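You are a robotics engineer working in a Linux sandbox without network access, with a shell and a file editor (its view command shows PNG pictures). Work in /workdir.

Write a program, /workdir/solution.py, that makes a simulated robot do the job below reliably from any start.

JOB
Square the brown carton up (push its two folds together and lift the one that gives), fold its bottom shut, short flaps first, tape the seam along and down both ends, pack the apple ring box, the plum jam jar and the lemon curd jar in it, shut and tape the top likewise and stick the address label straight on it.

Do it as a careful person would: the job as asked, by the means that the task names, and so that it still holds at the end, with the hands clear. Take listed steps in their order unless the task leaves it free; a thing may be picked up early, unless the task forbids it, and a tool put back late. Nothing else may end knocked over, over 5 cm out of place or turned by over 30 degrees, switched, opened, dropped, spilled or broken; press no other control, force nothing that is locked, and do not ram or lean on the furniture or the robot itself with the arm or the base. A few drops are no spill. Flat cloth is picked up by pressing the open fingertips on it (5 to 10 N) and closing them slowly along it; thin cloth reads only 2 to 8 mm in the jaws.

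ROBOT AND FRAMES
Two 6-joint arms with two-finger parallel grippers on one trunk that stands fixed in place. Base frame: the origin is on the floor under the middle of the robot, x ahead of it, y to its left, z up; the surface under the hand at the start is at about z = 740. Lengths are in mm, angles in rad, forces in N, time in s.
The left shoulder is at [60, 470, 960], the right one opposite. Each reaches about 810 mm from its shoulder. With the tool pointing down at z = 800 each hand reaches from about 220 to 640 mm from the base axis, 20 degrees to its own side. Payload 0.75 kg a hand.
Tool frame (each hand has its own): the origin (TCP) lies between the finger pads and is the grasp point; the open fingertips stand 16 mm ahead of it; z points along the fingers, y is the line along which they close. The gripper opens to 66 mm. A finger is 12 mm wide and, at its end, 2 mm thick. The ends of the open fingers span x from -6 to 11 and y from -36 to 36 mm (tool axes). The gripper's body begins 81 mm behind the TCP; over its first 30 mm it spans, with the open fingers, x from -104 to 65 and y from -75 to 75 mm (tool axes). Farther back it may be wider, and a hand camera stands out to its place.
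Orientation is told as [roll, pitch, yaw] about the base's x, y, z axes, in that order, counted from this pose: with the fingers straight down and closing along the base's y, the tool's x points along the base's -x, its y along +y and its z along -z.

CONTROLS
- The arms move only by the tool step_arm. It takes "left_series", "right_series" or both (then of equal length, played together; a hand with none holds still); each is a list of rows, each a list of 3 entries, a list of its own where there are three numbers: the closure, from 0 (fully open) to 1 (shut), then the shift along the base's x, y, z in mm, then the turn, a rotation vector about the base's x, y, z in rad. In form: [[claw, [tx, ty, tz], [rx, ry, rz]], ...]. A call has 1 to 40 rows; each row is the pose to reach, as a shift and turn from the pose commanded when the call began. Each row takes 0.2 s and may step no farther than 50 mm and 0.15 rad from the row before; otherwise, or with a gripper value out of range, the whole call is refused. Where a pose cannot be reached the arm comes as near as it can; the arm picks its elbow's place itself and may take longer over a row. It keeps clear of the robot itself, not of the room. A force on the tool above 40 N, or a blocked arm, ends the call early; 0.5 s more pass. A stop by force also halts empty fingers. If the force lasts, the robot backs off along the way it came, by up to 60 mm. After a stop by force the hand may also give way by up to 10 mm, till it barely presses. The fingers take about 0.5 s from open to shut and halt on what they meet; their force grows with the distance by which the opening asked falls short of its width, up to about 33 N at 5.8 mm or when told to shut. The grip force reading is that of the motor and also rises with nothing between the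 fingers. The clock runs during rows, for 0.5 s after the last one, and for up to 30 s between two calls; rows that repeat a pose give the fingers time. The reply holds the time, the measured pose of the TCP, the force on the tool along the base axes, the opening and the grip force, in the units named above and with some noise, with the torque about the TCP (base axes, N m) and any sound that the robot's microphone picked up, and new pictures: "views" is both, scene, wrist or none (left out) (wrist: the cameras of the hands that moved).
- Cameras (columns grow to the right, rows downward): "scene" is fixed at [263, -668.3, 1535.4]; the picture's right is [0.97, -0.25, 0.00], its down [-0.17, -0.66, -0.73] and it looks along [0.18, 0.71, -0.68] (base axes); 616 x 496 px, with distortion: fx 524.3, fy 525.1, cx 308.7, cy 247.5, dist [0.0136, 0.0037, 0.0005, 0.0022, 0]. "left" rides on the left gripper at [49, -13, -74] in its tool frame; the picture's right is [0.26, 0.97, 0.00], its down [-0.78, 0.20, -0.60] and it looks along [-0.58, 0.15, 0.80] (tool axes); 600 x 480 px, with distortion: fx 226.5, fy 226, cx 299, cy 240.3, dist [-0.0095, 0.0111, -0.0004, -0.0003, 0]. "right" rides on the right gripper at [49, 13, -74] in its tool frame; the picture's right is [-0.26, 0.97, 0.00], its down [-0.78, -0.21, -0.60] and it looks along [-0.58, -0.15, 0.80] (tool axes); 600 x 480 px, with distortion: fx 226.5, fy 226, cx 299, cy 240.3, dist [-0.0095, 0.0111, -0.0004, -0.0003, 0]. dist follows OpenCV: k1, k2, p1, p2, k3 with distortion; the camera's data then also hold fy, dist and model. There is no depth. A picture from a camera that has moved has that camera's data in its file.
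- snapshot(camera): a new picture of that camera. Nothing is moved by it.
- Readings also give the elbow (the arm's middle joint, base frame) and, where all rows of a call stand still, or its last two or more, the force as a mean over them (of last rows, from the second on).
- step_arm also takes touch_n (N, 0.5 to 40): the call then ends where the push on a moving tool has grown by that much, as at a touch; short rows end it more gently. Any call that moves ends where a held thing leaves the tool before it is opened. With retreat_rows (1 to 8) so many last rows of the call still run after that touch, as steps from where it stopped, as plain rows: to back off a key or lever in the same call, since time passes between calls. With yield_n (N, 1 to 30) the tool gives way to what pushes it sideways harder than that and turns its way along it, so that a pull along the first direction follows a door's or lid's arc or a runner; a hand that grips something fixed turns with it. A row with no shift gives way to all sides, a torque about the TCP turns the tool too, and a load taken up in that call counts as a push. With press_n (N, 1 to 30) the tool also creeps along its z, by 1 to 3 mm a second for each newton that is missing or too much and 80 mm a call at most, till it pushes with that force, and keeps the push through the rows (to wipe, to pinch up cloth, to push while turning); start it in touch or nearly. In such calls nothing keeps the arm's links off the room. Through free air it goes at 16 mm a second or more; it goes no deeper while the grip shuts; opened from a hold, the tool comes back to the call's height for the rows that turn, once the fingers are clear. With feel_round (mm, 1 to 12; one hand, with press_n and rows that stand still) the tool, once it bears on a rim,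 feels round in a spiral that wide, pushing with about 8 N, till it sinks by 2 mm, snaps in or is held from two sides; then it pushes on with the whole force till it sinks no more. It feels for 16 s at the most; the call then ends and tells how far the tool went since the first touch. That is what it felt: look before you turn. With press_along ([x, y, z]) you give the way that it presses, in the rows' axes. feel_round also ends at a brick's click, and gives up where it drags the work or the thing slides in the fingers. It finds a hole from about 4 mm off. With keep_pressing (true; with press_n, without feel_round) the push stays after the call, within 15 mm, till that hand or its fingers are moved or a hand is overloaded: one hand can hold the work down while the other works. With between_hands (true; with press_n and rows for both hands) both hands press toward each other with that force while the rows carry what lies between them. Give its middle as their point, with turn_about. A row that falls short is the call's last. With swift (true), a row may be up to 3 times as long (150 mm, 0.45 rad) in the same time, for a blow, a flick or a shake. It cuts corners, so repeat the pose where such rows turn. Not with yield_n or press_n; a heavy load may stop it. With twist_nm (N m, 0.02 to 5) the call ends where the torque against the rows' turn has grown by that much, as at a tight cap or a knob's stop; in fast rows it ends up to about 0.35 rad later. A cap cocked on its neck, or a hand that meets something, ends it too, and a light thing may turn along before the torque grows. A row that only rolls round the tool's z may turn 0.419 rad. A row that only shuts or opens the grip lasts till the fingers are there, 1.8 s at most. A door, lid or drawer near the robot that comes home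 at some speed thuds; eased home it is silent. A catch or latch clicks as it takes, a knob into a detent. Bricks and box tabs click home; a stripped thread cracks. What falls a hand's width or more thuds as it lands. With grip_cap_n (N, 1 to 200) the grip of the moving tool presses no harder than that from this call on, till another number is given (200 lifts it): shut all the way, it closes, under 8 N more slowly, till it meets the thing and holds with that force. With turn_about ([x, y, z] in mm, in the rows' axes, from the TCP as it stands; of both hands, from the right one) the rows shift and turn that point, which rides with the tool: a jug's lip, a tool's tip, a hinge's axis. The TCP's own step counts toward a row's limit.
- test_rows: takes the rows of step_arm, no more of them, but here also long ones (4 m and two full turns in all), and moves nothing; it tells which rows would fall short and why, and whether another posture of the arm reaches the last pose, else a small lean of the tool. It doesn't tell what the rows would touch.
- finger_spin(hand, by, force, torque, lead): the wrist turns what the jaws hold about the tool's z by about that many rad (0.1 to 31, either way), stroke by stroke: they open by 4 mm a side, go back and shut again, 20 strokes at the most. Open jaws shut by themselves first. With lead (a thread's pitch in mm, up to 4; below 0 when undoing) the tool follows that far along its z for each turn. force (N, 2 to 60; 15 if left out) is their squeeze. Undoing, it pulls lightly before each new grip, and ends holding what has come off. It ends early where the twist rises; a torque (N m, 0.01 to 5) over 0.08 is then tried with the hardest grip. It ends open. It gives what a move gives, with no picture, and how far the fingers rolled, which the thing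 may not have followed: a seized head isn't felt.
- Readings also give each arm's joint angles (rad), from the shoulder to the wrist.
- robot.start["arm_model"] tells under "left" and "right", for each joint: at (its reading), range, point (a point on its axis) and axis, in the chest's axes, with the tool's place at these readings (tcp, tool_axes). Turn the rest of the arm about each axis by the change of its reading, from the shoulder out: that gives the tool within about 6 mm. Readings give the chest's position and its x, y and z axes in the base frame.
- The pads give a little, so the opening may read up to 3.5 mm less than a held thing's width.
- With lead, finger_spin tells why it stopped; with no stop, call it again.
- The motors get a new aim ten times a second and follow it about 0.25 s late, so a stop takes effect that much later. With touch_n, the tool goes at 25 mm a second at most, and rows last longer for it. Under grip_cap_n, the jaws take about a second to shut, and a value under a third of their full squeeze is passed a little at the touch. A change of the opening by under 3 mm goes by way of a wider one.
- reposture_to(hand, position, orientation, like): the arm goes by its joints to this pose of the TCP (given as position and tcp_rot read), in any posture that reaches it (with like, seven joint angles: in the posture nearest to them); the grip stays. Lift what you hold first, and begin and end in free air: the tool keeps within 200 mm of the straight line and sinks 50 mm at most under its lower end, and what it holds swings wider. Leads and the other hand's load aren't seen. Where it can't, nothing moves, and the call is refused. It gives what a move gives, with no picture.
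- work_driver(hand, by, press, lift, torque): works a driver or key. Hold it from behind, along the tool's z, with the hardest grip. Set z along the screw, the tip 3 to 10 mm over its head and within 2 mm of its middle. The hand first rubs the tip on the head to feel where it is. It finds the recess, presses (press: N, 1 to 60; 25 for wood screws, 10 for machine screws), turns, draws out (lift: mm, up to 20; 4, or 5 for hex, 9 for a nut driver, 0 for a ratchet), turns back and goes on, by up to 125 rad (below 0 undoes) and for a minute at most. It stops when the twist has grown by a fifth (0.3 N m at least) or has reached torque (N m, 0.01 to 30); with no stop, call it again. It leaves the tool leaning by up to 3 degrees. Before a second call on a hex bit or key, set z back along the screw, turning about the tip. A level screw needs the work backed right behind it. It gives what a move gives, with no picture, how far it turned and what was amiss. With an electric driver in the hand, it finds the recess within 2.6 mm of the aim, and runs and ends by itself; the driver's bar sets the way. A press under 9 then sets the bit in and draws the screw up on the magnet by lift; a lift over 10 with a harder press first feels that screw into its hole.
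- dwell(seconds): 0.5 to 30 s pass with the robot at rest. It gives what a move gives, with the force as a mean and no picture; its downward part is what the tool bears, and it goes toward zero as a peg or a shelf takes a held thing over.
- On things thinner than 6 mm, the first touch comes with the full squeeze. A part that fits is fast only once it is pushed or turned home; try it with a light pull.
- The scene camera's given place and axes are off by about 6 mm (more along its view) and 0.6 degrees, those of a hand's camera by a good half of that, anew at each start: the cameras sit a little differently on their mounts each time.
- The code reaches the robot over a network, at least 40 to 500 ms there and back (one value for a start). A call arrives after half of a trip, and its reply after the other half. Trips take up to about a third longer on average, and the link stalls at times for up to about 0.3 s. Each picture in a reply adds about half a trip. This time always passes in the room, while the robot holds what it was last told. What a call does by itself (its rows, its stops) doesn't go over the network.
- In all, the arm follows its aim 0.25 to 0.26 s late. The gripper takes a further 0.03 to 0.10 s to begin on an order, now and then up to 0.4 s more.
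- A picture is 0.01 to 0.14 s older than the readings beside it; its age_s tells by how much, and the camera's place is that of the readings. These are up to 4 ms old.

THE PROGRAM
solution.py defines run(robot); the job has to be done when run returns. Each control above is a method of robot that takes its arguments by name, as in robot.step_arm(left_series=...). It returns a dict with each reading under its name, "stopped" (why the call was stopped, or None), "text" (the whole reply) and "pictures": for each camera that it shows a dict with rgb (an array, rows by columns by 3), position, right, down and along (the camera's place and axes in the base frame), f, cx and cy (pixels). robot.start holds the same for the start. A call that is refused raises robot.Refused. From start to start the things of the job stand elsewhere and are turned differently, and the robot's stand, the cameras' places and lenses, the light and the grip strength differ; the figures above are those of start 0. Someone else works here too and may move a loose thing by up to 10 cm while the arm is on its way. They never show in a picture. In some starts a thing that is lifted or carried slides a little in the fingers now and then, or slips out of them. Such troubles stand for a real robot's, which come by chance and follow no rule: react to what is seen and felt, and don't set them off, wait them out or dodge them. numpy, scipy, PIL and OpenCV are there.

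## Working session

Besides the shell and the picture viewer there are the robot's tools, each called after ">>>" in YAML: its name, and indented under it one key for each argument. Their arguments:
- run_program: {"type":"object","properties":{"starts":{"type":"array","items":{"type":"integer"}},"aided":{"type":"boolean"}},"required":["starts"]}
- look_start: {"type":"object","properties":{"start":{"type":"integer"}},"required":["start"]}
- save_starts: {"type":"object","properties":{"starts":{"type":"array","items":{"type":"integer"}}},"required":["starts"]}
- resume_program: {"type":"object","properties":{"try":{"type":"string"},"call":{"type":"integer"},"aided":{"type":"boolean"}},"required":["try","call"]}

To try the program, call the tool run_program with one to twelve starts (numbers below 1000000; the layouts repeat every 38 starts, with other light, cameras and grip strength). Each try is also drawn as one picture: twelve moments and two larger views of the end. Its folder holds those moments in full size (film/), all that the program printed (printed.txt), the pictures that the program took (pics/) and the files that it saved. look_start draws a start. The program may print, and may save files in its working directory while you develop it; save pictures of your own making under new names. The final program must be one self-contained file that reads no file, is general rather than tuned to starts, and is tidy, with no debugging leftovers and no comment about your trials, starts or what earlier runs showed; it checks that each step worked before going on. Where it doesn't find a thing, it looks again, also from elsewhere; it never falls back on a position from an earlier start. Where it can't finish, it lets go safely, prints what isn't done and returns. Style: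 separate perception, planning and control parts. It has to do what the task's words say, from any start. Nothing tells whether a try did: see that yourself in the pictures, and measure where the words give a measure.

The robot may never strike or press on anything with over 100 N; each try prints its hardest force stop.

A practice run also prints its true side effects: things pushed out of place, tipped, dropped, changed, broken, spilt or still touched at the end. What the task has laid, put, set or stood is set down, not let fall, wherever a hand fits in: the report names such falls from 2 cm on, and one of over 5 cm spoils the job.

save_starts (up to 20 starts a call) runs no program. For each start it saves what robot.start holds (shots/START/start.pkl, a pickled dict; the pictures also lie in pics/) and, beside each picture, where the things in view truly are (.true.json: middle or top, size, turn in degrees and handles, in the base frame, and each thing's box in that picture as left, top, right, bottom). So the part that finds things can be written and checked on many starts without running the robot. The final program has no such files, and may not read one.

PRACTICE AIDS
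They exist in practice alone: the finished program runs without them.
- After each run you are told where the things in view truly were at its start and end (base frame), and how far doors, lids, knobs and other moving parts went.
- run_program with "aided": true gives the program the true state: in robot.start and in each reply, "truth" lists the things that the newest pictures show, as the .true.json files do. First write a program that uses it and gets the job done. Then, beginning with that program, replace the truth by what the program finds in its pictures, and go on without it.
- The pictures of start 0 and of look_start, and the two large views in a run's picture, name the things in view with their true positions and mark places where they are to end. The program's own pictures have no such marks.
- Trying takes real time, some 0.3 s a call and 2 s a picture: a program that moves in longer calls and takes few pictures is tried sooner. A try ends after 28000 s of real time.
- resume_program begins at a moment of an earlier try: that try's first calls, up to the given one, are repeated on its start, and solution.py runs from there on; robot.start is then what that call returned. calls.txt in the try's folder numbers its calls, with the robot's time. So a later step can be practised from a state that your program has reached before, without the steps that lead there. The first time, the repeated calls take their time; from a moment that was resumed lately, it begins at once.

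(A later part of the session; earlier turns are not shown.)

```bash
cd /workdir; cat src/5_control.py
```

```text
# =============================================================================
# Control
# =============================================================================

FRICTION = np.radians(vec(0.08, 0.66, 0.40, 0.18, 0.20, 0.15))   # by which each joint trails
SOFTNESS = np.radians(vec(0.95, 0.17, 0.12, 0.70, 0.60, 2.00))   # rad for a N m at each joint
OPENING = 66.0

Row = namedtuple("Row", "command closure goal way push")


class Arm:
    """One arm: where it is, where it was sent, and what it carries and presses with."""

    def __init__(self, body, hand, reply):
        self.body, self.hand = body, hand
        self.nominal = self.chain = Chain(hand)
        self.mount = np.zeros(6)
        self.let_go()
        self.read(reply)
        self.closure = float(np.clip(1 - self.gap / OPENING, 0, 1))
        self.start_over()

    def read(self, reply):
        def reading(name):
            return np.array(reply[f"{self.hand}_{name}"], float)

        self.read_pose = Pose(reading("position"),
                              Rotation.from_euler("xyz", reading("tcp_rot")).as_matrix() @ DOWN)
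        coarse = np.delete(reading("joint angles"), 2)
        fine = self.nominal.nearest(self.read_pose, coarse)
        self.q = fine if fine is not None and np.abs(fine - coarse).max() < 0.05 else coarse
        self.force, self.gap = reading("wrist_force"), float(reading("finger_gap"))

    def start_over(self):
        """Take the present posture as the one that was asked for."""
        self.goal, self.way, self.push, self.trim = self.q, np.zeros(6), ZERO, ZERO
        self.aim, self.command = self.pose, self.command_for(self.q, self.way, ZERO)
        self.astray = True

    def calibrate(self, errors):
        self.chain, self.mount = Chain(self.hand, errors[:6], errors[6:9]), errors[9:]
        self.aim = self.chain.pose(self.goal)

    def carry(self, mass, centre, balls=(), point=FINGERTIP[2] * Z):
        """Note a load (kg), its covering balls and the point that presses; tool frame."""
        self.load, self.held, self.point = (mass, centre), np.reshape(balls, (-1, 4)), point

    def let_go(self):
        self.carry(0.0, ZERO)

    @property
    def pose(self):
        return self.chain.pose(self.q)

    @property
    def flipped(self):
        return bool(self.goal[4] < 0)

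    @property
    def tip(self):
        p, R = self.pose
        return p + R[:, 2] * FINGERTIP[2]

    def miss(self):
        """From where the pressing point is to where it should be."""
        pose = self.pose
        return self.aim.p - pose.p + (self.aim.R - pose.R) @ self.point

    def shape(self, closure=None):
        gap = self.gap if closure is None else OPENING * (1 - closure)
        return np.vstack([gripper_balls(self.hand, gap), self.held])

    def balls(self):
        middles, radii = self.chain.balls(self.q, self.shape())
        return middles[0], radii

    def command_for(self, q, way, push):
        """Pose to command so that the soft joints come to rest at q while pressing with push."""
        elbow, wrist, p, R = self.nominal.links(q + np.vstack([np.zeros(6), np.eye(6) * 1e-5]))
        moment = (0.97 * elbow + 0.46 * wrist + 0.115 * (wrist + R[..., 2] * 45)
                  + 0.6 * (wrist + R @ vec(-12, 0, 105)) + self.load[0] * (p + R @ self.load[1])
                  - 0.165 * elbow)
        work = 9.81 * moment[:, 2] + (p + R @ self.point) @ push
        torque = (work[1:] - work[0]) / 1e-5 / 1000
        return self.nominal.pose(q + FRICTION * way + SOFTNESS * torque)

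    def go(self, *poses, push=None, closure=None, **options):
        """Move along straight lines; see Body.go."""
        return self.body.go({self.hand: list(poses)}, {self.hand: push}, {self.hand: closure}, **options)

    def shift(self, *shifts, **options):
        return self.go(*[moved(self.aim, d) for d in shifts], **options)

    def grip(self, closure, hold=4, **options):
        return self.go(self.aim, closure=closure, hold=hold, **options)

    def lower(self, pose):
        """Let a load down onto what is under a pose, in small steps until it is borne."""
        self.go(moved(pose, Z * 10), step=5)
        height, force = self.miss()[2], self.force[2]
        try:
            for rest in range(7, -9, -3):
                self.go(moved(pose, Z * rest))
                if height - self.miss()[2] > 3 or self.force[2] - force > 8:
                    break
        except Stopped:
            if self.pose.p[2] > pose.p[2] + 15:
                raise
        self.let_go()

    def settle(self, tolerance=0.7, rounds=2):
        """Trim away what the model of the joints has missed."""
        for _ in range(rounds):
            if np.abs(self.miss()).max() > tolerance:
                self.trim = np.clip(self.trim + self.miss(), -20, 20)
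                self.go(self.aim)


class Body:
    """Both arms and the link to the robot."""

    def __init__(self, robot):
        self.robot, self.reply = robot, robot.start
        self.arms = {hand: Arm(self, hand, robot.start) for hand in HANDS}
        self.scene_errors = np.zeros(6)
        self.sounds = []

    def take(self, reply):
        self.reply = reply
        for arm in self.arms.values():
            arm.read(reply)

    def calibrate(self, errors):
        self.scene_errors = errors["scene"]
        for hand, arm in self.arms.items():
            arm.calibrate(errors[hand])

    def other(self, arm):
        return self.arms[LEFT if arm.hand == RIGHT else RIGHT]

    def view_of(self, name, picture):
        blockers = np.vstack([np.column_stack(arm.balls()) for arm in self.arms.values()])
        blockers[:, 3] += 10 * (blockers[:, 3] >= 30)    # the links' corners stand out
        view = View(name, picture, blockers, self.arms.get(name))
        if name in self.arms:
            chain = self.arms[name].chain
            return view.corrected(np.r_[chain.offsets, chain.shoulder - Chain(name).shoulder,
                                        self.arms[name].mount])
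        return view.corrected(self.scene_errors)

    def snapshot(self, name):
        self.take({**self.reply, **self.robot.snapshot(camera=name)})
        return self.view_of(name, self.reply["pictures"][name])

    def go(self, poses, pushes=None, closures=None, step=30, least=1, hold=1, learn=None, most=25):
        """Move hands along straight lines through their poses, in step with each other.

        The pushes are reached at the end and then stay.  With learn, a mask over
        the base's axes, what is missed at the end is added to the later moves.
        """
        goals = {hand: [] for hand in poses}
        for targets in itertools.zip_longest(*poses.values()):
            legs = {}
            for hand, target in zip(poses, targets):
                arm = self.arms[hand]
                start = arm.chain.pose(goals[hand][-1] if goals[hand] else arm.goal)
                legs[hand] = start, start if target is None else moved(target, arm.trim)
            far = max(max(norm(b.p - a.p) / step, norm(spin_of(b.R @ a.R.T)) / min(0.1, step / 80))
                      for a, b in legs.values())
            count = max(int(np.ceil(far - 1e-6)), least, 1)
            for (hand, (a, b)), i in itertools.product(legs.items(), range(count)):
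                arm, pose = self.arms[hand], between(a, b, (i + 1) / count)
                q = arm.chain.solve(pose, arm.flipped)
                if arm.chain.room(q) < 0 or np.abs(q - (goals[hand] or [arm.goal])[-1]).max() > 1:
                    raise Unreachable(f"the {hand} hand cannot get to {pose.p.round()}")
                goals[hand].append(q)
        self.play(goals, pushes or {}, closures or {}, hold)
        for hand in poses:
            arm = self.arms[hand]
            arm.aim = poses[hand][-1]
            if learn is not None:
                arm.trim = np.clip(arm.trim + 0.8 * learn * arm.miss(), -most, most)

    def play(self, goals, pushes, closures, hold):
        """Send each hand through its list of postures."""
        rows = {}
        for hand, postures in goals.items():
            arm = self.arms[hand]
            push = arm.push if pushes.get(hand) is None else pushes[hand]
            closure = arm.closure if closures.get(hand) is None else closures[hand]
            rows[hand] = [Row(arm.command, arm.closure, arm.goal, arm.way, arm.push)]
            for i, q in enumerate(postures + postures[-1:] * hold):
                share, last = min(1, (i + 1) / len(postures)), rows[hand][-1]
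                way = np.clip(last.way + (q - last.goal) / np.radians(0.12), -1, 1)
                force = arm.push + (push - arm.push) * share
                rows[hand].append(Row(arm.command_for(q, way, force),
                                      arm.closure + (closure - arm.closure) * share, q, way, force))
        steps, i = list(zip(*rows.values())), 1
        while i < len(steps):
            pairs = list(zip(steps[i - 1], steps[i]))
            if any(norm(b.command.p - a.command.p) > 48
                   or norm(spin_of(b.command.R @ a.command.R.T)) > 0.145 for a, b in pairs):
                steps.insert(i, [b._replace(command=between(a.command, b.command, 0.5)) for a, b in pairs])
            else:
                i += 1
        for i in range(1, len(steps), 40):
            self.send(dict(zip(rows, zip(*steps[i:i + 40]))))

    def send(self, rows):
        series = {}
        for hand, part in rows.items():
            p, R = self.arms[hand].command
            series[hand + "_series"] = [[float(np.clip(row.closure, 0, 1)), (row.command.p - p).tolist(),
                                         spin_of(row.command.R @ R.T).tolist()] for row in part]
        self.take(self.robot.step_arm(**series))
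        for heard in re.findall(r"heard: (.*)", self.reply["text"]):
            self.sounds += re.findall(r"\w+", heard)
        stopped = self.reply["stopped"]
        short = [hand for hand in rows if f"{hand} hand out of reach" in self.reply["text"]]
        if stopped:
            self.take(self.robot.dwell(seconds=1))
        for hand, part in rows.items():
            arm = self.arms[hand]
            arm.command, arm.closure, arm.goal, arm.way, arm.push = part[-1]
            if stopped or hand in short:
                arm.start_over()
        for arm in self.arms.values():
            if len(arm.held) and arm.gap < 10:
                arm.let_go()
                raise Slipped(f"the {arm.hand} hand has lost what it held")
        if stopped or short:
            raise Stopped(stopped or f"the {short[0]} hand fell short")

    def space(self, arm, boxes, closure=None):
        return Space(arm.chain, arm.shape(closure), boxes, self.other(arm).balls())

    def travel(self, arm, pose, boxes, flipped=None, closure=None, margin=25):
        """Go to a pose by a free route, with the wrist bent as it is unless told otherwise."""
        for bent in (arm.flipped, not arm.flipped) if flipped is None else (flipped,):
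            end = arm.chain.solve(pose, bent)
            if arm.chain.room(end) > 0:
                break
        else:
            raise Unreachable(f"the {arm.hand} hand cannot get to {pose.p.round()}")
        for attempt in range(3):
            try:
                self.follow(arm, self.space(arm, boxes, closure).route(arm.goal, end, margin, attempt), closure)
                break
            except Stopped:
                if attempt == 2:
                    raise
        if arm.astray:
            arm.command, arm.astray = arm.command_for(arm.q, arm.way, ZERO), False
            self.swing(arm, [end], closure)
        arm.aim, arm.trim = pose, ZERO

    def follow(self, arm, route, closure):
        pending, last = [], arm.goal
        for q in route:
            if q[4] * last[4] < 0:
                middle, reach = last[4] / (last[4] - q[4]), 0.25 / abs(last[4] - q[4])
                self.swing(arm, pending + [last + (q - last) * max(0, middle - reach)], closure)
                self.bend_over(arm, last + (q - last) * min(1, middle + reach))
                pending = []
            pending.append(q)
            last = q
        self.swing(arm, pending, closure)
        if np.abs(arm.q - last).max() > 0.2:
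            arm.start_over()
            raise Stopped(f"the {arm.hand} arm did not follow its route")

    def swing(self, arm, postures, closure=None):
        """Move the joints evenly from one posture to the next."""
        goals = [arm.goal]
        for q in postures:
            line = np.linspace(goals[-1], q, 40)
            _, _, p, _ = arm.chain.links(line)
            far = np.linalg.norm(np.diff(p, axis=0), axis=1).max() * 39
            count = max(far / 36, np.abs(q - goals[-1]).max() / 0.12, norm((q - goals[-1])[3:]) / 0.14)
            goals += list(np.linspace(goals[-1], q, int(count) + 2)[1:])
        self.play({arm.hand: goals[1:]}, {arm.hand: ZERO}, {arm.hand: closure}, 1)

    def bend_over(self, arm, q):
        """Pass the straight wrist, which rows of poses cannot be trusted to do."""
        command = arm.command_for(q, np.zeros(6), ZERO)
        try:
            self.take(self.robot.reposture_to(
                hand=arm.hand, position=command.p.tolist(), like=np.insert(q, 2, 0).tolist(),
                orientation=Rotation.from_matrix(command.R @ DOWN).as_euler("xyz").tolist()))
            arm.command, arm.goal, arm.way, arm.astray = command, q, np.zeros(6), False
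        except self.robot.Refused:
            self.swing(arm, [q])
        if np.abs(arm.q - q).max() > 0.3:
            arm.start_over()
            raise Stopped(f"the {arm.hand} wrist did not bend over")
```

```bash
cd /workdir; sed -n 340,592p src/6_job.py
```

```text
                self.travel(arm, pose, flipped=False, closure=0.4, margin=15)
            if self.look_again(FLAT_CARTON, self.left, self.right) < 8:
                return
        raise Trouble("the flat carton does not stay in its place")

    def square_up(self):
        """Open the flat carton past square, so that it springs back to it, and leave it on a short wall."""
        body, scene, left, right = self.body, self.scene, self.left, self.right

        def squeeze(crease, u, opened, rocked, force, *tilts):
            *poses, line = squeezing(crease, u, opened, rocked, tilts)
            body.go({LEFT: poses[:1], RIGHT: poses[1:]}, {LEFT: line * force, RIGHT: -line * force}, step=10)

        for height, force in (0, 16), (1.5, 17), (-1.5, 18), (3, 19), (0, 20), (-3, 20):
            self.reach_for_folds()
            place = scene.places[FLAT_CARTON]
            u = heading(place[2])
            crease = level(place, MAT) + u * 25
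            self.lift_fold(place, 6.8 + height, force)
            squeeze(crease, u, 35, 3, 11, 15, 40)
            if 355 < norm(left.tip - right.tip) < 373:
                break
            body.go({LEFT: [at_folds(place, 3, 0)[0]], RIGHT: [at_folds(place, 2, 9)[1]]}, step=8)
            body.go({hand: [pose] for hand, pose in zip(HANDS, at_folds(place, 14, 10))},
                    {LEFT: ZERO, RIGHT: ZERO}, least=3)
            body.go({hand: [pose] for hand, pose in zip(HANDS, at_folds(place, 16, 70))})
        else:
            raise Trouble("the fold does not give")
        del scene.places[FLAT_CARTON]
        for stage in ((27, 12, 5, 16, 38), (45, 22, 8, 19, 35), (70, 27, 7, 23, 35), (100, 43, 6, 42, 38),
                      (135, 58, 8, 58, 46)):
            squeeze(crease, u, *stage)
        require(norm(left.tip - right.tip) < 185, "the carton slipped from between the hands")
        nearest = min(footprint(solid(name, scene.places[name]))[:, 1].min() for name in GOODS)
        spot = scene.spot(0)
        goal = vec(spot[0], min(spot[1] + 80, nearest - 62), MAT)
        for at, along in (crease + Z * 20, u), (goal + Z * 20, -Y), (goal, -Y):
            squeeze(at, along, 135, 58, 8, 58, 46)
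        for stage in (125, 68, 3, 60, 52), (110, 75, 2, 60, 55), (100, 78, 0, 60, 55):
            squeeze(goal, -Y, *stage)
        right.shift(-Y * 35, step=10)
        body.go({LEFT: [moved(left.aim, vec(0, 35, 15))], RIGHT: [moved(right.aim, vec(0, -10, 60))]}, step=10)
        body.go({LEFT: [moved(left.aim, vec(-20, 60, 50))], RIGHT: [moved(right.aim, vec(-20, -50, 90))]})
        scene.carton = Carton(goal[0] - 3, goal[1] - 84, 0, 8, 0, OPEN, OPEN)

    def lift_fold(self, place, height, force):
        """Push the folds together, the right fingertips in the crack of theirs, and lift that one."""
        body, left, right = self.body, self.left, self.right
        u = heading(place[2])
        body.go({hand: [pose] for hand, pose in zip(HANDS, at_folds(place, 13, 20))}, step=15, learn=FLAT)
        body.go({LEFT: [at_folds(place, 6, -4)[0]], RIGHT: [at_folds(place, 8, height)[1]]}, step=6)
        right.settle(0.6)
        body.go({LEFT: [at_folds(place, 3, -4)[0]], RIGHT: [at_folds(place, 2, height)[1]]},
                {LEFT: u * 6, RIGHT: -u * 8}, least=4)
        for angle, share in (4, 0.75), (8, 1):
            line = u * cos(angle) + Z * sin(angle)
            fold = level(place, MAT + height) - u * 185 + line * 372
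            body.go({LEFT: [left.aim], RIGHT: [tip(fold, right.aim.R)]},
                    {LEFT: u * force * share * 0.7, RIGHT: -line * force * share}, step=8)

    # ---- moving the opened carton -------------------------------------------

    def reach_for_walls(self, poses_for, flipped, closure):
        """Bring both hands near the long walls, to poses that follow the carton as it is seen."""
        for attempt in range(4):
            for hand, pose in poses_for(self.scene.carton).items():
                self.travel(self.body.arms[hand], pose, flipped=flipped, closure=closure, margin=20)
            if self.look_at_carton(self.left, self.right) < 10:
                return
        raise Trouble("the carton does not stay in its place")

    def clamp(self, poses, n, force, **options):
        self.body.go({hand: [step[hand] for step in poses] for hand in HANDS},
                     {LEFT: -n * force, RIGHT: n * force}, **options)

    def trim_together(self, mask):
        """Trim away what both hands miss in the mean, which leaves their squeeze as it is."""
        miss = (self.left.miss() + self.right.miss()) / 2
        for arm in self.left, self.right:
            arm.trim = np.clip(arm.trim + mask * miss, -25, 25)

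    def roll(self):
        """Clamp the carton by its long walls and roll it a quarter turn away from the robot."""
        rolls = self.scene.carton.rolls
        ahead, above, first, last_tilt = ((0, 42, -90, 65), (-5, 15, -80, 50), (-18, 50, -90, 42))[rolls]

        def hold(carton):
            return carton.middle + carton.e * ahead + Z * above

        def wall(carton):
            return 82 + (0 if rolls % 2 else 100 * abs(sin(carton.skew)))

        if rolls == 1:
            self.centre_carton(45)
        else:
            self.look_at_carton(self.left, self.right, free=(self.right, self.left))
        self.reach_for_walls(lambda c: clamping(hold(c) + Z * 30, c.yaw, first, wall(c) + 36, 65), True, 0.2)
        carton = self.scene.carton
        after = Carton(*self.scene.spot(rolls + 1), 0, rolls + 1, carton.bottom, carton.top)
        start = hold(carton)
        end = after.middle + after.e * above - Z * ahead
        self.clamp([clamping(start, carton.yaw, first, wall(carton) + 18, 65)], carton.n, 0, step=15)
        self.trim_together(EVERY_WAY)
        self.clamp([clamping(start, carton.yaw, first, 82, 65)], carton.n, 0, step=8)
        self.clamp([clamping(start, carton.yaw, first, 82, 65)], carton.n, 7, least=4)
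        require(150 < norm(self.left.tip - self.right.tip) < 190, "the carton is not between the hands")

        def rolled(share, height):
            return clamping(level(start + (end - start) * share, height), carton.yaw + (after.yaw - carton.yaw) * share,
                            first + 90 * share, 82, 65 + (last_tilt - 65) * share)

        top = 945 if rolls else 955
        self.clamp([rolled(i / 9, top + min(0, end[2] + 40 - top) * max(0, i - 5) / 4) for i in range(10)],
                   after.n, 7, step=12)
        for height in range(32, -33, -8):
            self.trim_together(FLAT * (height > 10))
            self.clamp([rolled(1, end[2] + height)], after.n, 7, step=6)
            borne = -(self.left.miss()[2] + self.right.miss()[2]) / 2
            if height == 32:
                unborne = borne
            elif borne - unborne > 4:
                break
        self.clamp([rolled(1, end[2] + height + 5)], after.n, 0, least=3)
        self.scene.carton = after
        self.leave_walls()

    def leave_walls(self):
        e, n = self.scene.carton.e, self.scene.carton.n
        for out, shift, step in (28, ZERO, 8), (45, Z * 70 - e * 10, 25):
            self.body.go({LEFT: [moved(self.left.aim, shift + n * out)],
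                          RIGHT: [moved(self.right.aim, shift - n * out)]}, step=step)

    def centre_carton(self, tolerance):
        """Find the standing carton and, if it is too far off, slide it to the work spot between both hands."""
        def hold(carton, up=0, half_gap=82):
            return clamping(carton.middle + Z * (up + (-25 if carton.rolls == 1 else 25)), carton.yaw, 0, half_gap, 50)

        goal = self.scene.spot(self.scene.carton.rolls)
        for attempt in range(4):
            self.look_at_carton(self.left, self.right, free=(self.right, self.left))
            off = goal - self.scene.carton[:3]
            if norm(off[:2]) < tolerance and abs(off[2]) < tolerance / 3:
                return
            self.reach_for_walls(lambda c: hold(c, 30, 125), False, 0)
            start = carton = self.scene.carton
            self.clamp([hold(carton, 0, 100)], carton.n, 0, step=15)
            self.clamp([hold(carton)], carton.n, 6, step=5)
            for share in (0.3, 0.6, 0.9, 1, 1):
                carton = Carton(*(start[:3] + (goal - start[:3]) * share), *start[3:])
                self.clamp([hold(carton)], carton.n, 6, step=8)
                self.trim_together(EVERY_WAY * 0.7)
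            self.clamp([hold(carton)], carton.n, 0, least=3)
            self.scene.carton = carton
            self.leave_walls()
        raise Trouble("the carton could not be moved to where the hands reach it")

    # ---- folding ------------------------------------------------------------

    def set_flaps(self, angles):
        self.scene.carton = self.scene.carton.with_flaps(angles)

    def fold_shut(self):
        """Fold the upper flaps in, short ones first; the left hand ends holding both long ones."""
        self.centre_carton(22)
        self.fold_near_flap()
        self.fold_far_flap()
        self.fold_left_flap()
        self.fold_right_flap()
        self.hand_over()

    def fold_near_flap(self):
        """Fold the near flap and press on it; the right hand backs the carton up at the far flap."""
        body, left, right = self.body, self.left, self.right
        for attempt in range(4):
            carton = self.scene.carton
            self.travel(left, moved(at_near_flap(carton, 0), Z * 5 - carton.e * 35), flipped=False, closure=1)
            self.travel(right, moved(at_far_flap(carton, 0, 55), Z * 50 + carton.e * 15), flipped=False, closure=0)
            if self.look_at_carton(left, right) < 10:
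                break
            self.rest(right)
            self.centre_carton(22)
        carton = self.scene.carton
        e = carton.e
        body.go({LEFT: [moved(at_near_flap(carton, 0), -e * 10)], RIGHT: [moved(at_far_flap(carton, 0, 55), e * 12)]},
                step=8, learn=EVERY_WAY)
        for near, far, force in (0, 0, 0), (14, 12, 4), (30, 24, 4), (46, 32, 3.5), (60, 34, 2.5), (74, 32, 1.5):
            body.go({LEFT: [at_near_flap(carton, near)], RIGHT: [at_far_flap(carton, far, 55)]},
                    {LEFT: e * force - Z * 6 * sin(near), RIGHT: -e * force}, step=8, learn=EVERY_WAY * (near < 65))
        left.trim = left.trim * FLAT
        body.go({LEFT: [at_near_flap(carton, 95)], RIGHT: [at_far_flap(carton, 24, 55)]},
                {LEFT: -Z * 20, RIGHT: ZERO}, step=4)
        self.set_flaps({NEAR_FLAP: 103, FAR_FLAP: None})
        require(left.tip[2] < carton.rim[2] + 5, "the near flap is not down")
        right.shift(e * 18 + Z * 20, step=10)

    def fold_far_flap(self):
        """Fold the far flap with one right finger; the other one comes to rest on the near flap."""
        left, right = self.left, self.right
        self.look_at_carton(left, right, held=True)
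        carton = self.scene.carton
        e = carton.e
        right.trim = ZERO
        for clear in 22, 10:
            right.go(moved(at_far_flap(carton, 14), e * clear), step=8, learn=EVERY_WAY)
        for angle in 16, 30, 44, 58, 72, 84:
            right.go(at_far_flap(carton, angle), push=-3 * (e * cos(angle) + Z * sin(angle)),
                     step=8, learn=EVERY_WAY, most=12)
        right.trim = right.trim * FLAT
        right.go(at_far_flap(carton, 100), push=-Z * 18, step=4, least=3)
        self.set_flaps({FAR_FLAP: 103})
        require(right.tip[2] < carton.rim[2] + 5, "the far flap is not down")
        left.go(moved(left.aim, Z * 35 - e * 30), push=ZERO, step=8)
        left.shift(Z * 40 - e * 70)

    def fold_left_flap(self):
        """Push the left flap over with one finger, which then stays on it, and draw the right hand out."""
        body, left, right = self.body, self.left, self.right

        def over(angle, radius):
            return at_left_flap(self.scene.carton, angle, radius)

        n = self.scene.carton.n
        self.travel(left, moved(over(0, 73), n * 30 + Z * 9), flipped=False, closure=0, margin=15)
        self.look_at_carton(left, right, held=True)
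        left.go(moved(over(0, 73), n * 10), step=10, learn=EVERY_WAY)
        for angle, radius, bearing in (2, 73, 18), (16, 73, 18), (32, 72, 18), (46, 52, 14), (62, 42, 14):
            if angle == 46:
                self.set_flaps({LEFT_FLAP: None})
                self.look_at_carton(left, right, held=True)
            body.go({LEFT: [over(angle, radius)], RIGHT: [right.aim]},
                    {LEFT: -n * 4 * cos(angle) - Z * (1.5 + 4 * sin(angle)),
                     RIGHT: n * 2.5 * cos(angle) - Z * bearing}, step=8)
            left.trim = np.clip(left.trim + 0.6 * left.miss(), -15, 15)
        require(norm(left.miss()) < 14, "the left flap does not fold")
        body.go({LEFT: [over(*stage) for stage in ((68, 39), (74, 38), (80, 37), (86, 36))],
                 RIGHT: [moved(right.aim, Z * up - n * back) for up, back in ((20, 15), (45, 19), (72, 22), (100, 25))]},
                {LEFT: -Z * 8, RIGHT: ZERO}, step=7)
        left.trim = left.trim * FLAT
        left.go(over(90, 36), push=-Z * 20, least=3)
        self.set_flaps({NEAR_FLAP: None, FAR_FLAP: None, LEFT_FLAP: 93})
        require(left.tip[2] < self.scene.carton.rim[2] + 45, "the left flap is not down")

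    def fold_right_flap(self):
        right = self.right

        def over(angle, inward):
            c = self.scene.carton
            return tip(behind_flap(c.rim - c.n * (106 - inward), c.n, 66, angle), lean(c.n, 35))

        n = self.scene.carton.n
        self.travel(right, moved(over(0, 0), -n * 31 + Z * 4), flipped=False, closure=0.4)
        self.look_at_carton(self.left, right, held=True)
        for stage in (0, 0), (15, 3), (30, 5), (45, 5), (60, 5):
```

```bash
cd /workdir; cat src/2_things.py
```

```text
# =============================================================================
# Perception: things
# =============================================================================

Fit = namedtuple("Fit", "x share count")    # with the share and the count of edge points found
Kind = namedtuple("Kind", "size top yaws patches lines")


def outline(*corners, spacing=6):
    return np.vstack([dotted(corners[i - 1], corners[i], spacing) for i in range(len(corners))])


def rectangle(x0, x1, y0, y1, z, spacing=6):
    return outline((x0, y0, z), (x1, y0, z), (x1, y1, z), (x0, y1, z), spacing=spacing)


def circle(x, y, z, radius, spacing=4):
    angles = np.linspace(0, 360, int(2 * np.pi * radius / spacing), endpoint=False)
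    return np.array([[*(vec(x, y, z) + radius * heading(a)), *heading(a + 90)] for a in angles])


def tints(view):
    """How well each pixel has each of the colours by which things are told apart."""
    def ramp(value, none, full):
        return np.clip((value - none) / (full - none), 0, 1)

    rgb = cv2.GaussianBlur(view.rgb, (3, 3), 0).astype(np.float32)
    light = rgb.sum(axis=2)
    r, g, b = np.moveaxis(rgb, 2, 0) / (light + 10)
    light /= np.percentile(light[::8, ::8], 85)
    glaring_yellow = ramp(rgb[..., 1], 215, 235) * ramp(g - b, 0.07, 0.12) * ramp(g - b - 3 * (r - g), 0, 0.06)
    return {"green": ramp(g - r, 0.01, 0.06) * ramp(g - b, 0, 0.03),
            "purple": ramp(np.minimum(r, b) - g, 0.02, 0.08),
            "yellow": np.maximum(ramp(g - b, 0.17, 0.24) * ramp(2 * g - b - r, 0.04, 0.1), glaring_yellow)
            * ramp(r - g, -0.03, -0.005),
            "blue": ramp(b - r, 0.04, 0.12),
            "pale": ramp(light, 0.55, 0.8) * ramp(r - b, 0.15, 0.09),
            "dark": ramp(light, 0.6, 0.45) * ramp(r - b, 0.15, 0.09) * ramp(g - r, 0.09, 0.05)}


def jar(colour):
    return Kind((54, 54, 70), 810, [0], [(colour, 1.3, 0, 0, 34, 34), (colour, -0.8, 0, 0, 80, 80)],
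                circle(0, 0, 810, 24.3, 3))


APPLES, JAM, CURD = GOODS = ("apple ring box", "plum jam jar", "lemon curd jar")
FLAT_CARTON, GUN, LABEL, STUCK_LABEL = "flat carton", "tape gun", "address label", "stuck label"
GUN_HEIGHT = 769.5
ROLLER = vec(139, -50.5, 0)    # the gun's axes: along the handle, away from the roller's side, across
KINDS = {    # patches: colour, weight, middle and size on the thing's top
    JAM: jar("purple"),
    CURD: jar("yellow"),
    APPLES: Kind((115, 50, 62), 802, range(-90, 90, 6),
                 [("pale", 0.5, 0, 0, 98, 26), ("green", -0.3, 0, 0, 98, 26),
                  ("green", 0.3, 0, 21, 112, 7), ("green", 0.3, 0, -21, 112, 7)],
                 np.vstack([rectangle(-57, 57, -24.5, 24.5, 802), rectangle(-52, 52, -15.5, 15.5, 802)])),
    LABEL: Kind((114, 76, 75), 815, range(-66, 67, 6),
                [("pale", 0.5, 0, 0, 110, 72), ("dark", 0.2, 70, 0, 18, 100),
                 ("dark", 0.15, 26, 49, 100, 14), ("dark", 0.15, 26, -49, 100, 14)],
                rectangle(-57, 57, -38, 38, 815, 4)),
    STUCK_LABEL: Kind((114, 76, 0), 843, range(-90, 90, 6),
                      [("pale", 1.5, 0, 0, 110, 72), ("pale", -0.9, 0, 0, 134, 96)], rectangle(-57, 57, -38, 38, 843, 4)),
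    GUN: Kind((307, 125, 58), 792, range(-180, 180, 6),
              [("blue", 0.5, 34, 10, 50, 50), ("blue", 0.5, -90, -16, 116, 16)],
              np.vstack([circle(34, 10, 793.7, 53.6), circle(34, 10, 793.7, 36.2), circle(139, -50.5, 794.8, 12),
                         rectangle(-154.4, -26, -26.4, -5.6, 783.1, 4)])),
    FLAT_CARTON: Kind((370, 256, 13), 752, range(-138, -41, 3), [],
                      np.vstack([dotted((x0, y0 * side, z), (x1, y1 * side, z)) for side in (1, -1)
                                 for x0, y0, x1, y1, z in (
                                     (-187, 0, -187, 44, 751), (187, 0, 187, 48, 754),
                                     (-183, 50, -183, 124, 751), (183, 52, 183, 128, 755),
                                     (-183, 124, -28, 124, 753), (-22, 128, 183, 128, 755),
                                     (-27.5, 50, -27.5, 124, 754), (-22.5, 52, -22.5, 128, 755))])),
}


def from_above(views, z, middle, half, grain):
    """The tints on a level square, as a mean over the views, and the points that they belong to."""
    steps = np.arange(-half, half + 1, grain)
    points = level(middle, z) + steps[:, None, None] * X + steps[None, :, None] * Y
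    sums, weights = {}, 0
    for view in views:
        uv = np.float32(view.project(points))
        weight = view.sees(points) * (view.K[0, 0] / np.linalg.norm(points - view.p, axis=2)
                                      * np.clip(unit_rows(view.p - points)[..., 2], 0, 1) ** 2)
        weights = weights + weight
        for name, image in tints(view).items():
            sums[name] = sums.get(name, 0) + weight * cv2.remap(image, uv, None, cv2.INTER_LINEAR)
    return {name: total / (weights + 0.01) for name, total in sums.items()}, weights > 0, points


def best_match(layers, patches, yaws, points):
    """Place (x, y, yaw) and score of the best match of coloured patches to a view from above."""
    grain = points[1, 0, 0] - points[0, 0, 0]
    reach = max(np.hypot(abs(x) + length / 2, abs(y) + width / 2) for _, _, x, y, length, width in patches)
    steps = np.arange(-int(reach / grain), int(reach / grain) + 1) * grain
    best = (None, -1)
    for yaw in yaws:
        u, v = (steps[:, None] * d[0] + steps[None, :] * d[1] for d in (heading(yaw), heading(yaw + 90)))
        score = 0
        for colour, weight, x, y, length, width in patches:
            kernel = (np.clip((length / 2 - abs(u - x)) / grain + 0.5, 0, 1)
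                      * np.clip((width / 2 - abs(v - y)) / grain + 0.5, 0, 1))
            score = score + cv2.filter2D(layers[colour], -1, kernel * weight / kernel.sum(),
                                         borderType=cv2.BORDER_CONSTANT)
        at = np.unravel_index(score.argmax(), score.shape)
        best = max(best, (np.r_[points[at][:2], yaw], score[at]), key=lambda option: option[1])
    return best


def shades(rgb):
    """Colours on a scale on which a change of hue counts more than one of light."""
    logs = np.log(np.float32(rgb) + 12)
    light = logs.mean(axis=-1, keepdims=True)
    return 2 * logs - 1.3 * light


def slide(views, lines, panels, x, span, yaw_span):
    """The place (x, y, yaw) near x at which a model's edges lie best on the pictures' edges."""
    steps = np.linspace(-span, span, 21)
    turns = np.linspace(-yaw_span, yaw_span, 11) if yaw_span else [0]
    shifts = (steps[:, None, None] * X + steps[None, :, None] * Y).reshape(-1, 1, 3)
    pivot, scores = level(x, 0), np.zeros((len(turns), len(shifts)))
    for view in views:
        shown = lines[view.sees(lines[:, :3], panels)]
        if len(shown) < 5:
            continue
        shown = shown[::1 + len(shown) // 200]
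        along = view.project(shown[:, :3] + shown[:, 3:]) - view.project(shown[:, :3])
        slant = np.round(np.arctan2(along[:, 1], along[:, 0]) / np.radians(30)).astype(int) % 6
        image = cv2.GaussianBlur(shades(view.rgb), (0, 0), 1)
        dv, du = np.gradient(image, axis=(0, 1))
        blur = max(1, span / 14 * view.K[0, 0] / np.median(np.linalg.norm(shown[:, :3] - view.p, axis=1)))
        maps = []
        for a in range(0, 180, 30):
            edge = (np.linalg.norm(dv * cos(a) - du * sin(a), axis=2)
                    - np.linalg.norm(du * cos(a) + dv * sin(a), axis=2))
            edge = np.sqrt(np.clip(edge / 0.08, 0, 1))
            maps.append(np.pad(cv2.GaussianBlur(edge, (0, 0), blur)[1:-1, 1:-1], 1))
        for score, yaw in zip(scores, turns):
            uv = view.project(pivot + (shown[:, :3] - pivot) @ turn(Z, yaw).T + shifts)
            uv = np.clip(np.round(uv), 0, np.array(view.rgb.shape[1::-1]) - 1).astype(int)
            score += np.array(maps)[slant, uv[..., 1], uv[..., 0]].sum(axis=1)
    i, j = np.unravel_index(scores.argmax(), scores.shape)
    return x + np.r_[shifts[j, 0, :2], turns[i], np.zeros(len(x) - 3)] if scores.any() else x


def edge_marks(view, lines, panels, reach):
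    """Which of a model's edge points are in view and show as edges, with their pixels and normals."""
    offsets = np.arange(-reach - 1.5, reach + 1.6, 0.5)
    uv, across, colours, seen = view.profiles(lines[:, :3], lines[:, 3:], offsets)
    seen &= view.sees(lines[:, :3], panels)
    colours, offsets = shades(colours), offsets[2:-2]
    step = np.linalg.norm(colours[:, 4:] - colours[:, :-4], axis=2)
    shift, height = peaks(step * (1 - 0.3 * (offsets / offsets[-1]) ** 2), offsets)
    found = seen & (height > 0.06)
    return seen, found, (uv + shift[:, None] * across)[found], across[found]


def fit(views, model, start, doubt, reaches=(4, 2.5, 1.5)):
    """Fit a model, which gives edges and hiding panels for its parameters, to the pictures."""
    def misses(x):
        points = model(x)[0][:, :3]
        return np.concatenate([((view.project(points[found]) - uv) * across).sum(axis=1) / noise
                               for view, noise, (_, found, uv, across) in zip(views, noises, marks)])

    x = start = np.asarray(start, float)
    noises = [0.5 + 0.5 * view.K[0, 0] / norm(model(x)[0][:, :3].mean(axis=0) - view.p) for view in views]
    for reach in reaches:
        marks = [edge_marks(view, *model(x), reach * noise) for view, noise in zip(views, noises)]
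        x = start + doubt * least_squares(lambda d: np.r_[softened(misses(start + d * doubt) * 5 / reach), d],
                                          (x - start) / doubt, max_nfev=6).x
    count = int((np.abs(misses(x)) < 1).sum())
    return Fit(x, count / max(1, sum(seen.sum() for seen, *_ in marks)), count)


def find(views, name, middle, half, mat, *expected):
    """Place (x, y, yaw) of a thing that rests within half of a middle, or None.

    Colours tell roughly where it is; of the fits from there and from an expected place, the best counts.
    """
    def model(x):
        return placed(kind.lines, level(x, 0), turn(Z, x[2])), ()

    kind = KINDS[name]
    layers, seen, points = from_above(views, kind.top, middle, half + max(kind.size) / 2, 3 + half // 150)
    patches = kind.patches
    if name == FLAT_CARTON:
        on_mat = (np.abs(points - mat)[..., :2] < MAT_HALF - 8).all(axis=2)
        layers["cover"] = seen * (on_mat * (1 - layers["green"]) - layers["green"])
        patches = [("cover", 1, 0, 0, 370, 254)]
    x, score = best_match(layers, patches, kind.yaws, points)
    if score < 0.45:
        return None
    starts = [x, *expected]
    if name == GUN:    # seen from aside, its handle's flank looks like the handle's top
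        starts += [x + level((turn(Z, x[2]) - turn(Z, x[2] + by)) @ vec(34, 10, 0), by) for by in (-16, 16)]
    starts = [slide(views, *model(start), start, 12, 5 * (len(kind.yaws) > 1)) for start in starts]
    found = max((fit(views, model, start, vec(10, 10, 5)) for start in starts), key=lambda f: f.count * f.share)
    return found.x if found.share > 0.4 and found.count > 20 else None


NEAR_FLAP, FAR_FLAP, LEFT_FLAP, RIGHT_FLAP = range(4)
OPEN, SHUT = (0,) * 4, (90,) * 4


class Carton(namedtuple("Carton", "x y yaw skew rolls bottom top")):
    """The opened carton after some quarter rolls: 0 lying, 1 bottom up, 2 lying, 3 upright.

    For each end it holds the angles by which the four flaps are folded in (None: not known).
    """

    LONG, SHORT, FLAP = 107.0, 81.5, 80.0    # from the middle to the walls; a flap's length

    @property
    def e(self):
        return heading(self.yaw)

    @property
    def n(self):
        return heading(self.yaw + 90)

    @property
    def middle(self):
        return vec(self.x, self.y, (850, 870.5, 850, 792)[self.rolls])

    @property
    def rim(self):
        """The middle between the creases of the upper long flaps."""
        return self.middle + Z * 48

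    @property
    def upper(self):
        return self.bottom if self.rolls == 1 else self.top

    def is_under(self, point):
        return abs((point - self.middle) @ self.e) < self.LONG and abs((point - self.middle) @ self.n) < self.SHORT

    def with_flaps(self, angles):
        """The carton with some of its upper flaps at other angles."""
        upper = tuple(angles.get(flap, angle) for flap, angle in enumerate(self.upper))
        return self._replace(**{"bottom" if self.rolls == 1 else "top": upper})

    @property
    def solid(self):
        lines = self.with_flaps({flap: 0 for flap in range(4) if self.upper[flap] is None}).model()[0]
        local = (lines[:, :3] - self.middle) @ turn(Z, self.yaw)
        low, high = local.min(axis=0), local.max(axis=0)
        return box(self.middle + turn(Z, self.yaw) @ (low + high) / 2, high - low + 4, self.yaw)

    def sides(self):
        """For each wall: the ways along it and outward, its half length, its distance, its creases' height."""
        R = turn(Z, self.yaw) @ turn(Y, 90 * (self.rolls - 1))
        long, short = (X, heading(90 + self.skew)) if self.rolls % 2 else (heading(self.skew), Y)
        long, short = R @ long * (-1 if self.rolls == 3 else 1), R @ short
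        return ([(short, long * side, self.SHORT, self.LONG, R[:, 2] * 44) for side in (-1, 1)]
                + [(long, short * side, self.LONG, self.SHORT, R[:, 2] * 48) for side in (1, -1)])

    def flap(self, which, end, angle):
        """Free edges and panel of a flap at the bottom (1) or top (-1) end."""
        along, out, half, away, crease = self.sides()[which]
        up, edge = unit(crease) * end, along * (half - 4.3)
        hinge = self.middle + out * away + crease * end
        way, face = up * cos(angle) - out * sin(angle), out * cos(angle) + up * sin(angle)
        lines = [dotted(*(hinge + face * 1.5 + edge * k + way * reach for reach in (3, self.FLAP))) for k in (1, -1)]
        lines.append(dotted(*(hinge + face * 0.5 + edge * k + way * self.FLAP for k in (1, -1))))
        return np.vstack(lines), [hinge - edge, edge * 2, way * self.FLAP]

    def model(self):
        """Edges, and panels that hide edges."""
        lines, panels, sides = [], [], self.sides()
        for which, (along, out, half, away, crease) in enumerate(sides):
            up, face = unit(crease), self.middle + out * away
            corner = face + out * 1.5 + along * (half + 1) * np.sign(np.cross(along, out) @ up)
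            lines.append(dotted(corner - up * 44, corner + up * 44))
            panels.append([face - along * half - crease, along * half * 2, crease * 2])
            for end, flaps in (1, self.bottom), (-1, self.top):
                if flaps == SHUT:
                    lines.append(dotted(*(face + out * 0.8 + along * (half - 4.3) * k + (crease + up * 2.3) * end
                                          for k in (1, -1))))
                    panels.append([face + crease * end - along * half, along * half * 2, -out * away])
                elif flaps[which] is not None:
                    edges, panel = self.flap(which, end, flaps[which])
                    lines.append(edges)
                    panels.append(panel)
        return np.vstack(lines), np.array(panels)


def find_carton(views, carton, span):
    """The carton near where it is thought to be, and how well it fits the pictures."""
    def model(x):
        return Carton(*x, *carton[4:]).model()

    def from_skew(skew):
        x = np.r_[carton[:3], skew]
        for reach in (span, span / 4) if span > 40 else (span,):
            x = slide(views, *model(x), x, reach, 3 + reach / 4)
        return fit(views, model, x, vec(10, 10, 5, 6), (5, 4, 2.5, 1.5))

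    found = from_skew(carton.skew)
    if carton.rolls == 0 and found.share < 0.55:
        found = max([found] + [from_skew(skew) for skew in (3, 13, 20)], key=lambda option: option.share)
    return Carton(*found.x, *carton[4:]), found


def seam_is_taped(views, carton):
    """False if a stretch of the upper seam is seen to be no more orange than the card beside it."""
    def orange(view, points):
        rgb = np.stack([sample(view.rgb[..., k].astype(float), view.project(points)) for k in range(3)])
        return (rgb[0] - rgb[2]) / (rgb.sum(axis=0) + 10)

    stretches = carton.rim + Z * 2 + np.arange(-90, 91, 15)[:, None, None] * carton.e
    on, beside = (stretches + np.array(aside)[:, None] * carton.n for aside in ((-12, -6, 6, 12), (-50, -42, 42, 50)))
    excess = np.full(len(stretches), -np.inf)
    for view in views:
        seen = view.sees(on).all(axis=1) & view.sees(beside).any(axis=1) & (unit(view.p - carton.rim)[2] > 0.3)
        if seen.any():
            card = np.median(orange(view, beside)[view.sees(beside)])
            excess[seen] = np.maximum(excess, np.median(orange(view, on), axis=1) - card)[seen]
    return bool((excess[np.isfinite(excess)] > 0.035).all())


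def gun_outline(eye):
    """The edges of the gun's tape roll and handle that show from a point behind them; gun frame."""
    def arc(z, angles):
        return np.array([[*(middle + Z * z + radius * heading(a)), *heading(a + 90)] for a in angles])

    middle, radius = vec(34.5, 10, 0), 53.3
    toward, half = azimuth(eye - middle), np.degrees(np.arccos(min(0.9, radius / norm(FLAT * (eye - middle)))))
    flanks = [middle + radius * heading(toward + half * side) for side in (1, -1)]
    return np.vstack([arc(24.6, range(0, 360, 4)),
                      arc(-23.3, toward + np.r_[np.linspace(4, 40, 9) - half, half - np.linspace(4, 25, 6)]),
                      *[dotted(flank + Z * 18, flank - Z * 18, 2) for flank in flanks],
                      *[dotted((-35, y, 12.4), (-115, y, 12.4), 3) for y in (-5.6, -27.1)],
                      dotted((-23.7, -22, 13.6), (-23.7, -10, 13.6), 2)])


def find_gun_in_hand(view, expected):
    """Pose of the gun in the frame of the tool that took the picture, or None."""
    def pose(x):
        R = spin(np.radians(x[3:]))
        return Pose(R @ expected.p + x[:3], R @ expected.R)

    def model(x):
        gun = compose(view.tool, pose(x))
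        return placed(gun_outline((view.p - gun.p) @ gun.R), *gun), ()

    def slipped():
        """The places between the fingers at which the most edges show."""
        places = [vec(x, 0, z, 0, droop, 0) for x, z, droop in
                  itertools.product(range(-30, 31, 6), range(-30, 31, 6), range(-24, 25, 8))]
        yield from sorted(places, key=lambda x: -np.mean(sample(edges, view.project(model(x)[0][:, :3]))))[:10]

    edges = np.linalg.norm(np.gradient(cv2.GaussianBlur(shades(view.rgb), (0, 0), 1), axis=(0, 1)), axis=(0, 3))
    edges = cv2.GaussianBlur(np.minimum(edges, 0.06), (0, 0), 4)
    view.blockers, best = (), Fit(None, 0.7, 0)
    for start in itertools.chain([np.zeros(6)], slipped()):
        found = fit([view], model, start, vec(6, 1.5, 6, 3, 8, 3), (12, 8, 4, 2, 1.5))
        best = found if found.share > best.share and found.count > 70 else best
        if best.share > 0.85:
            break
    return pose(best.x) if best.count else None
```

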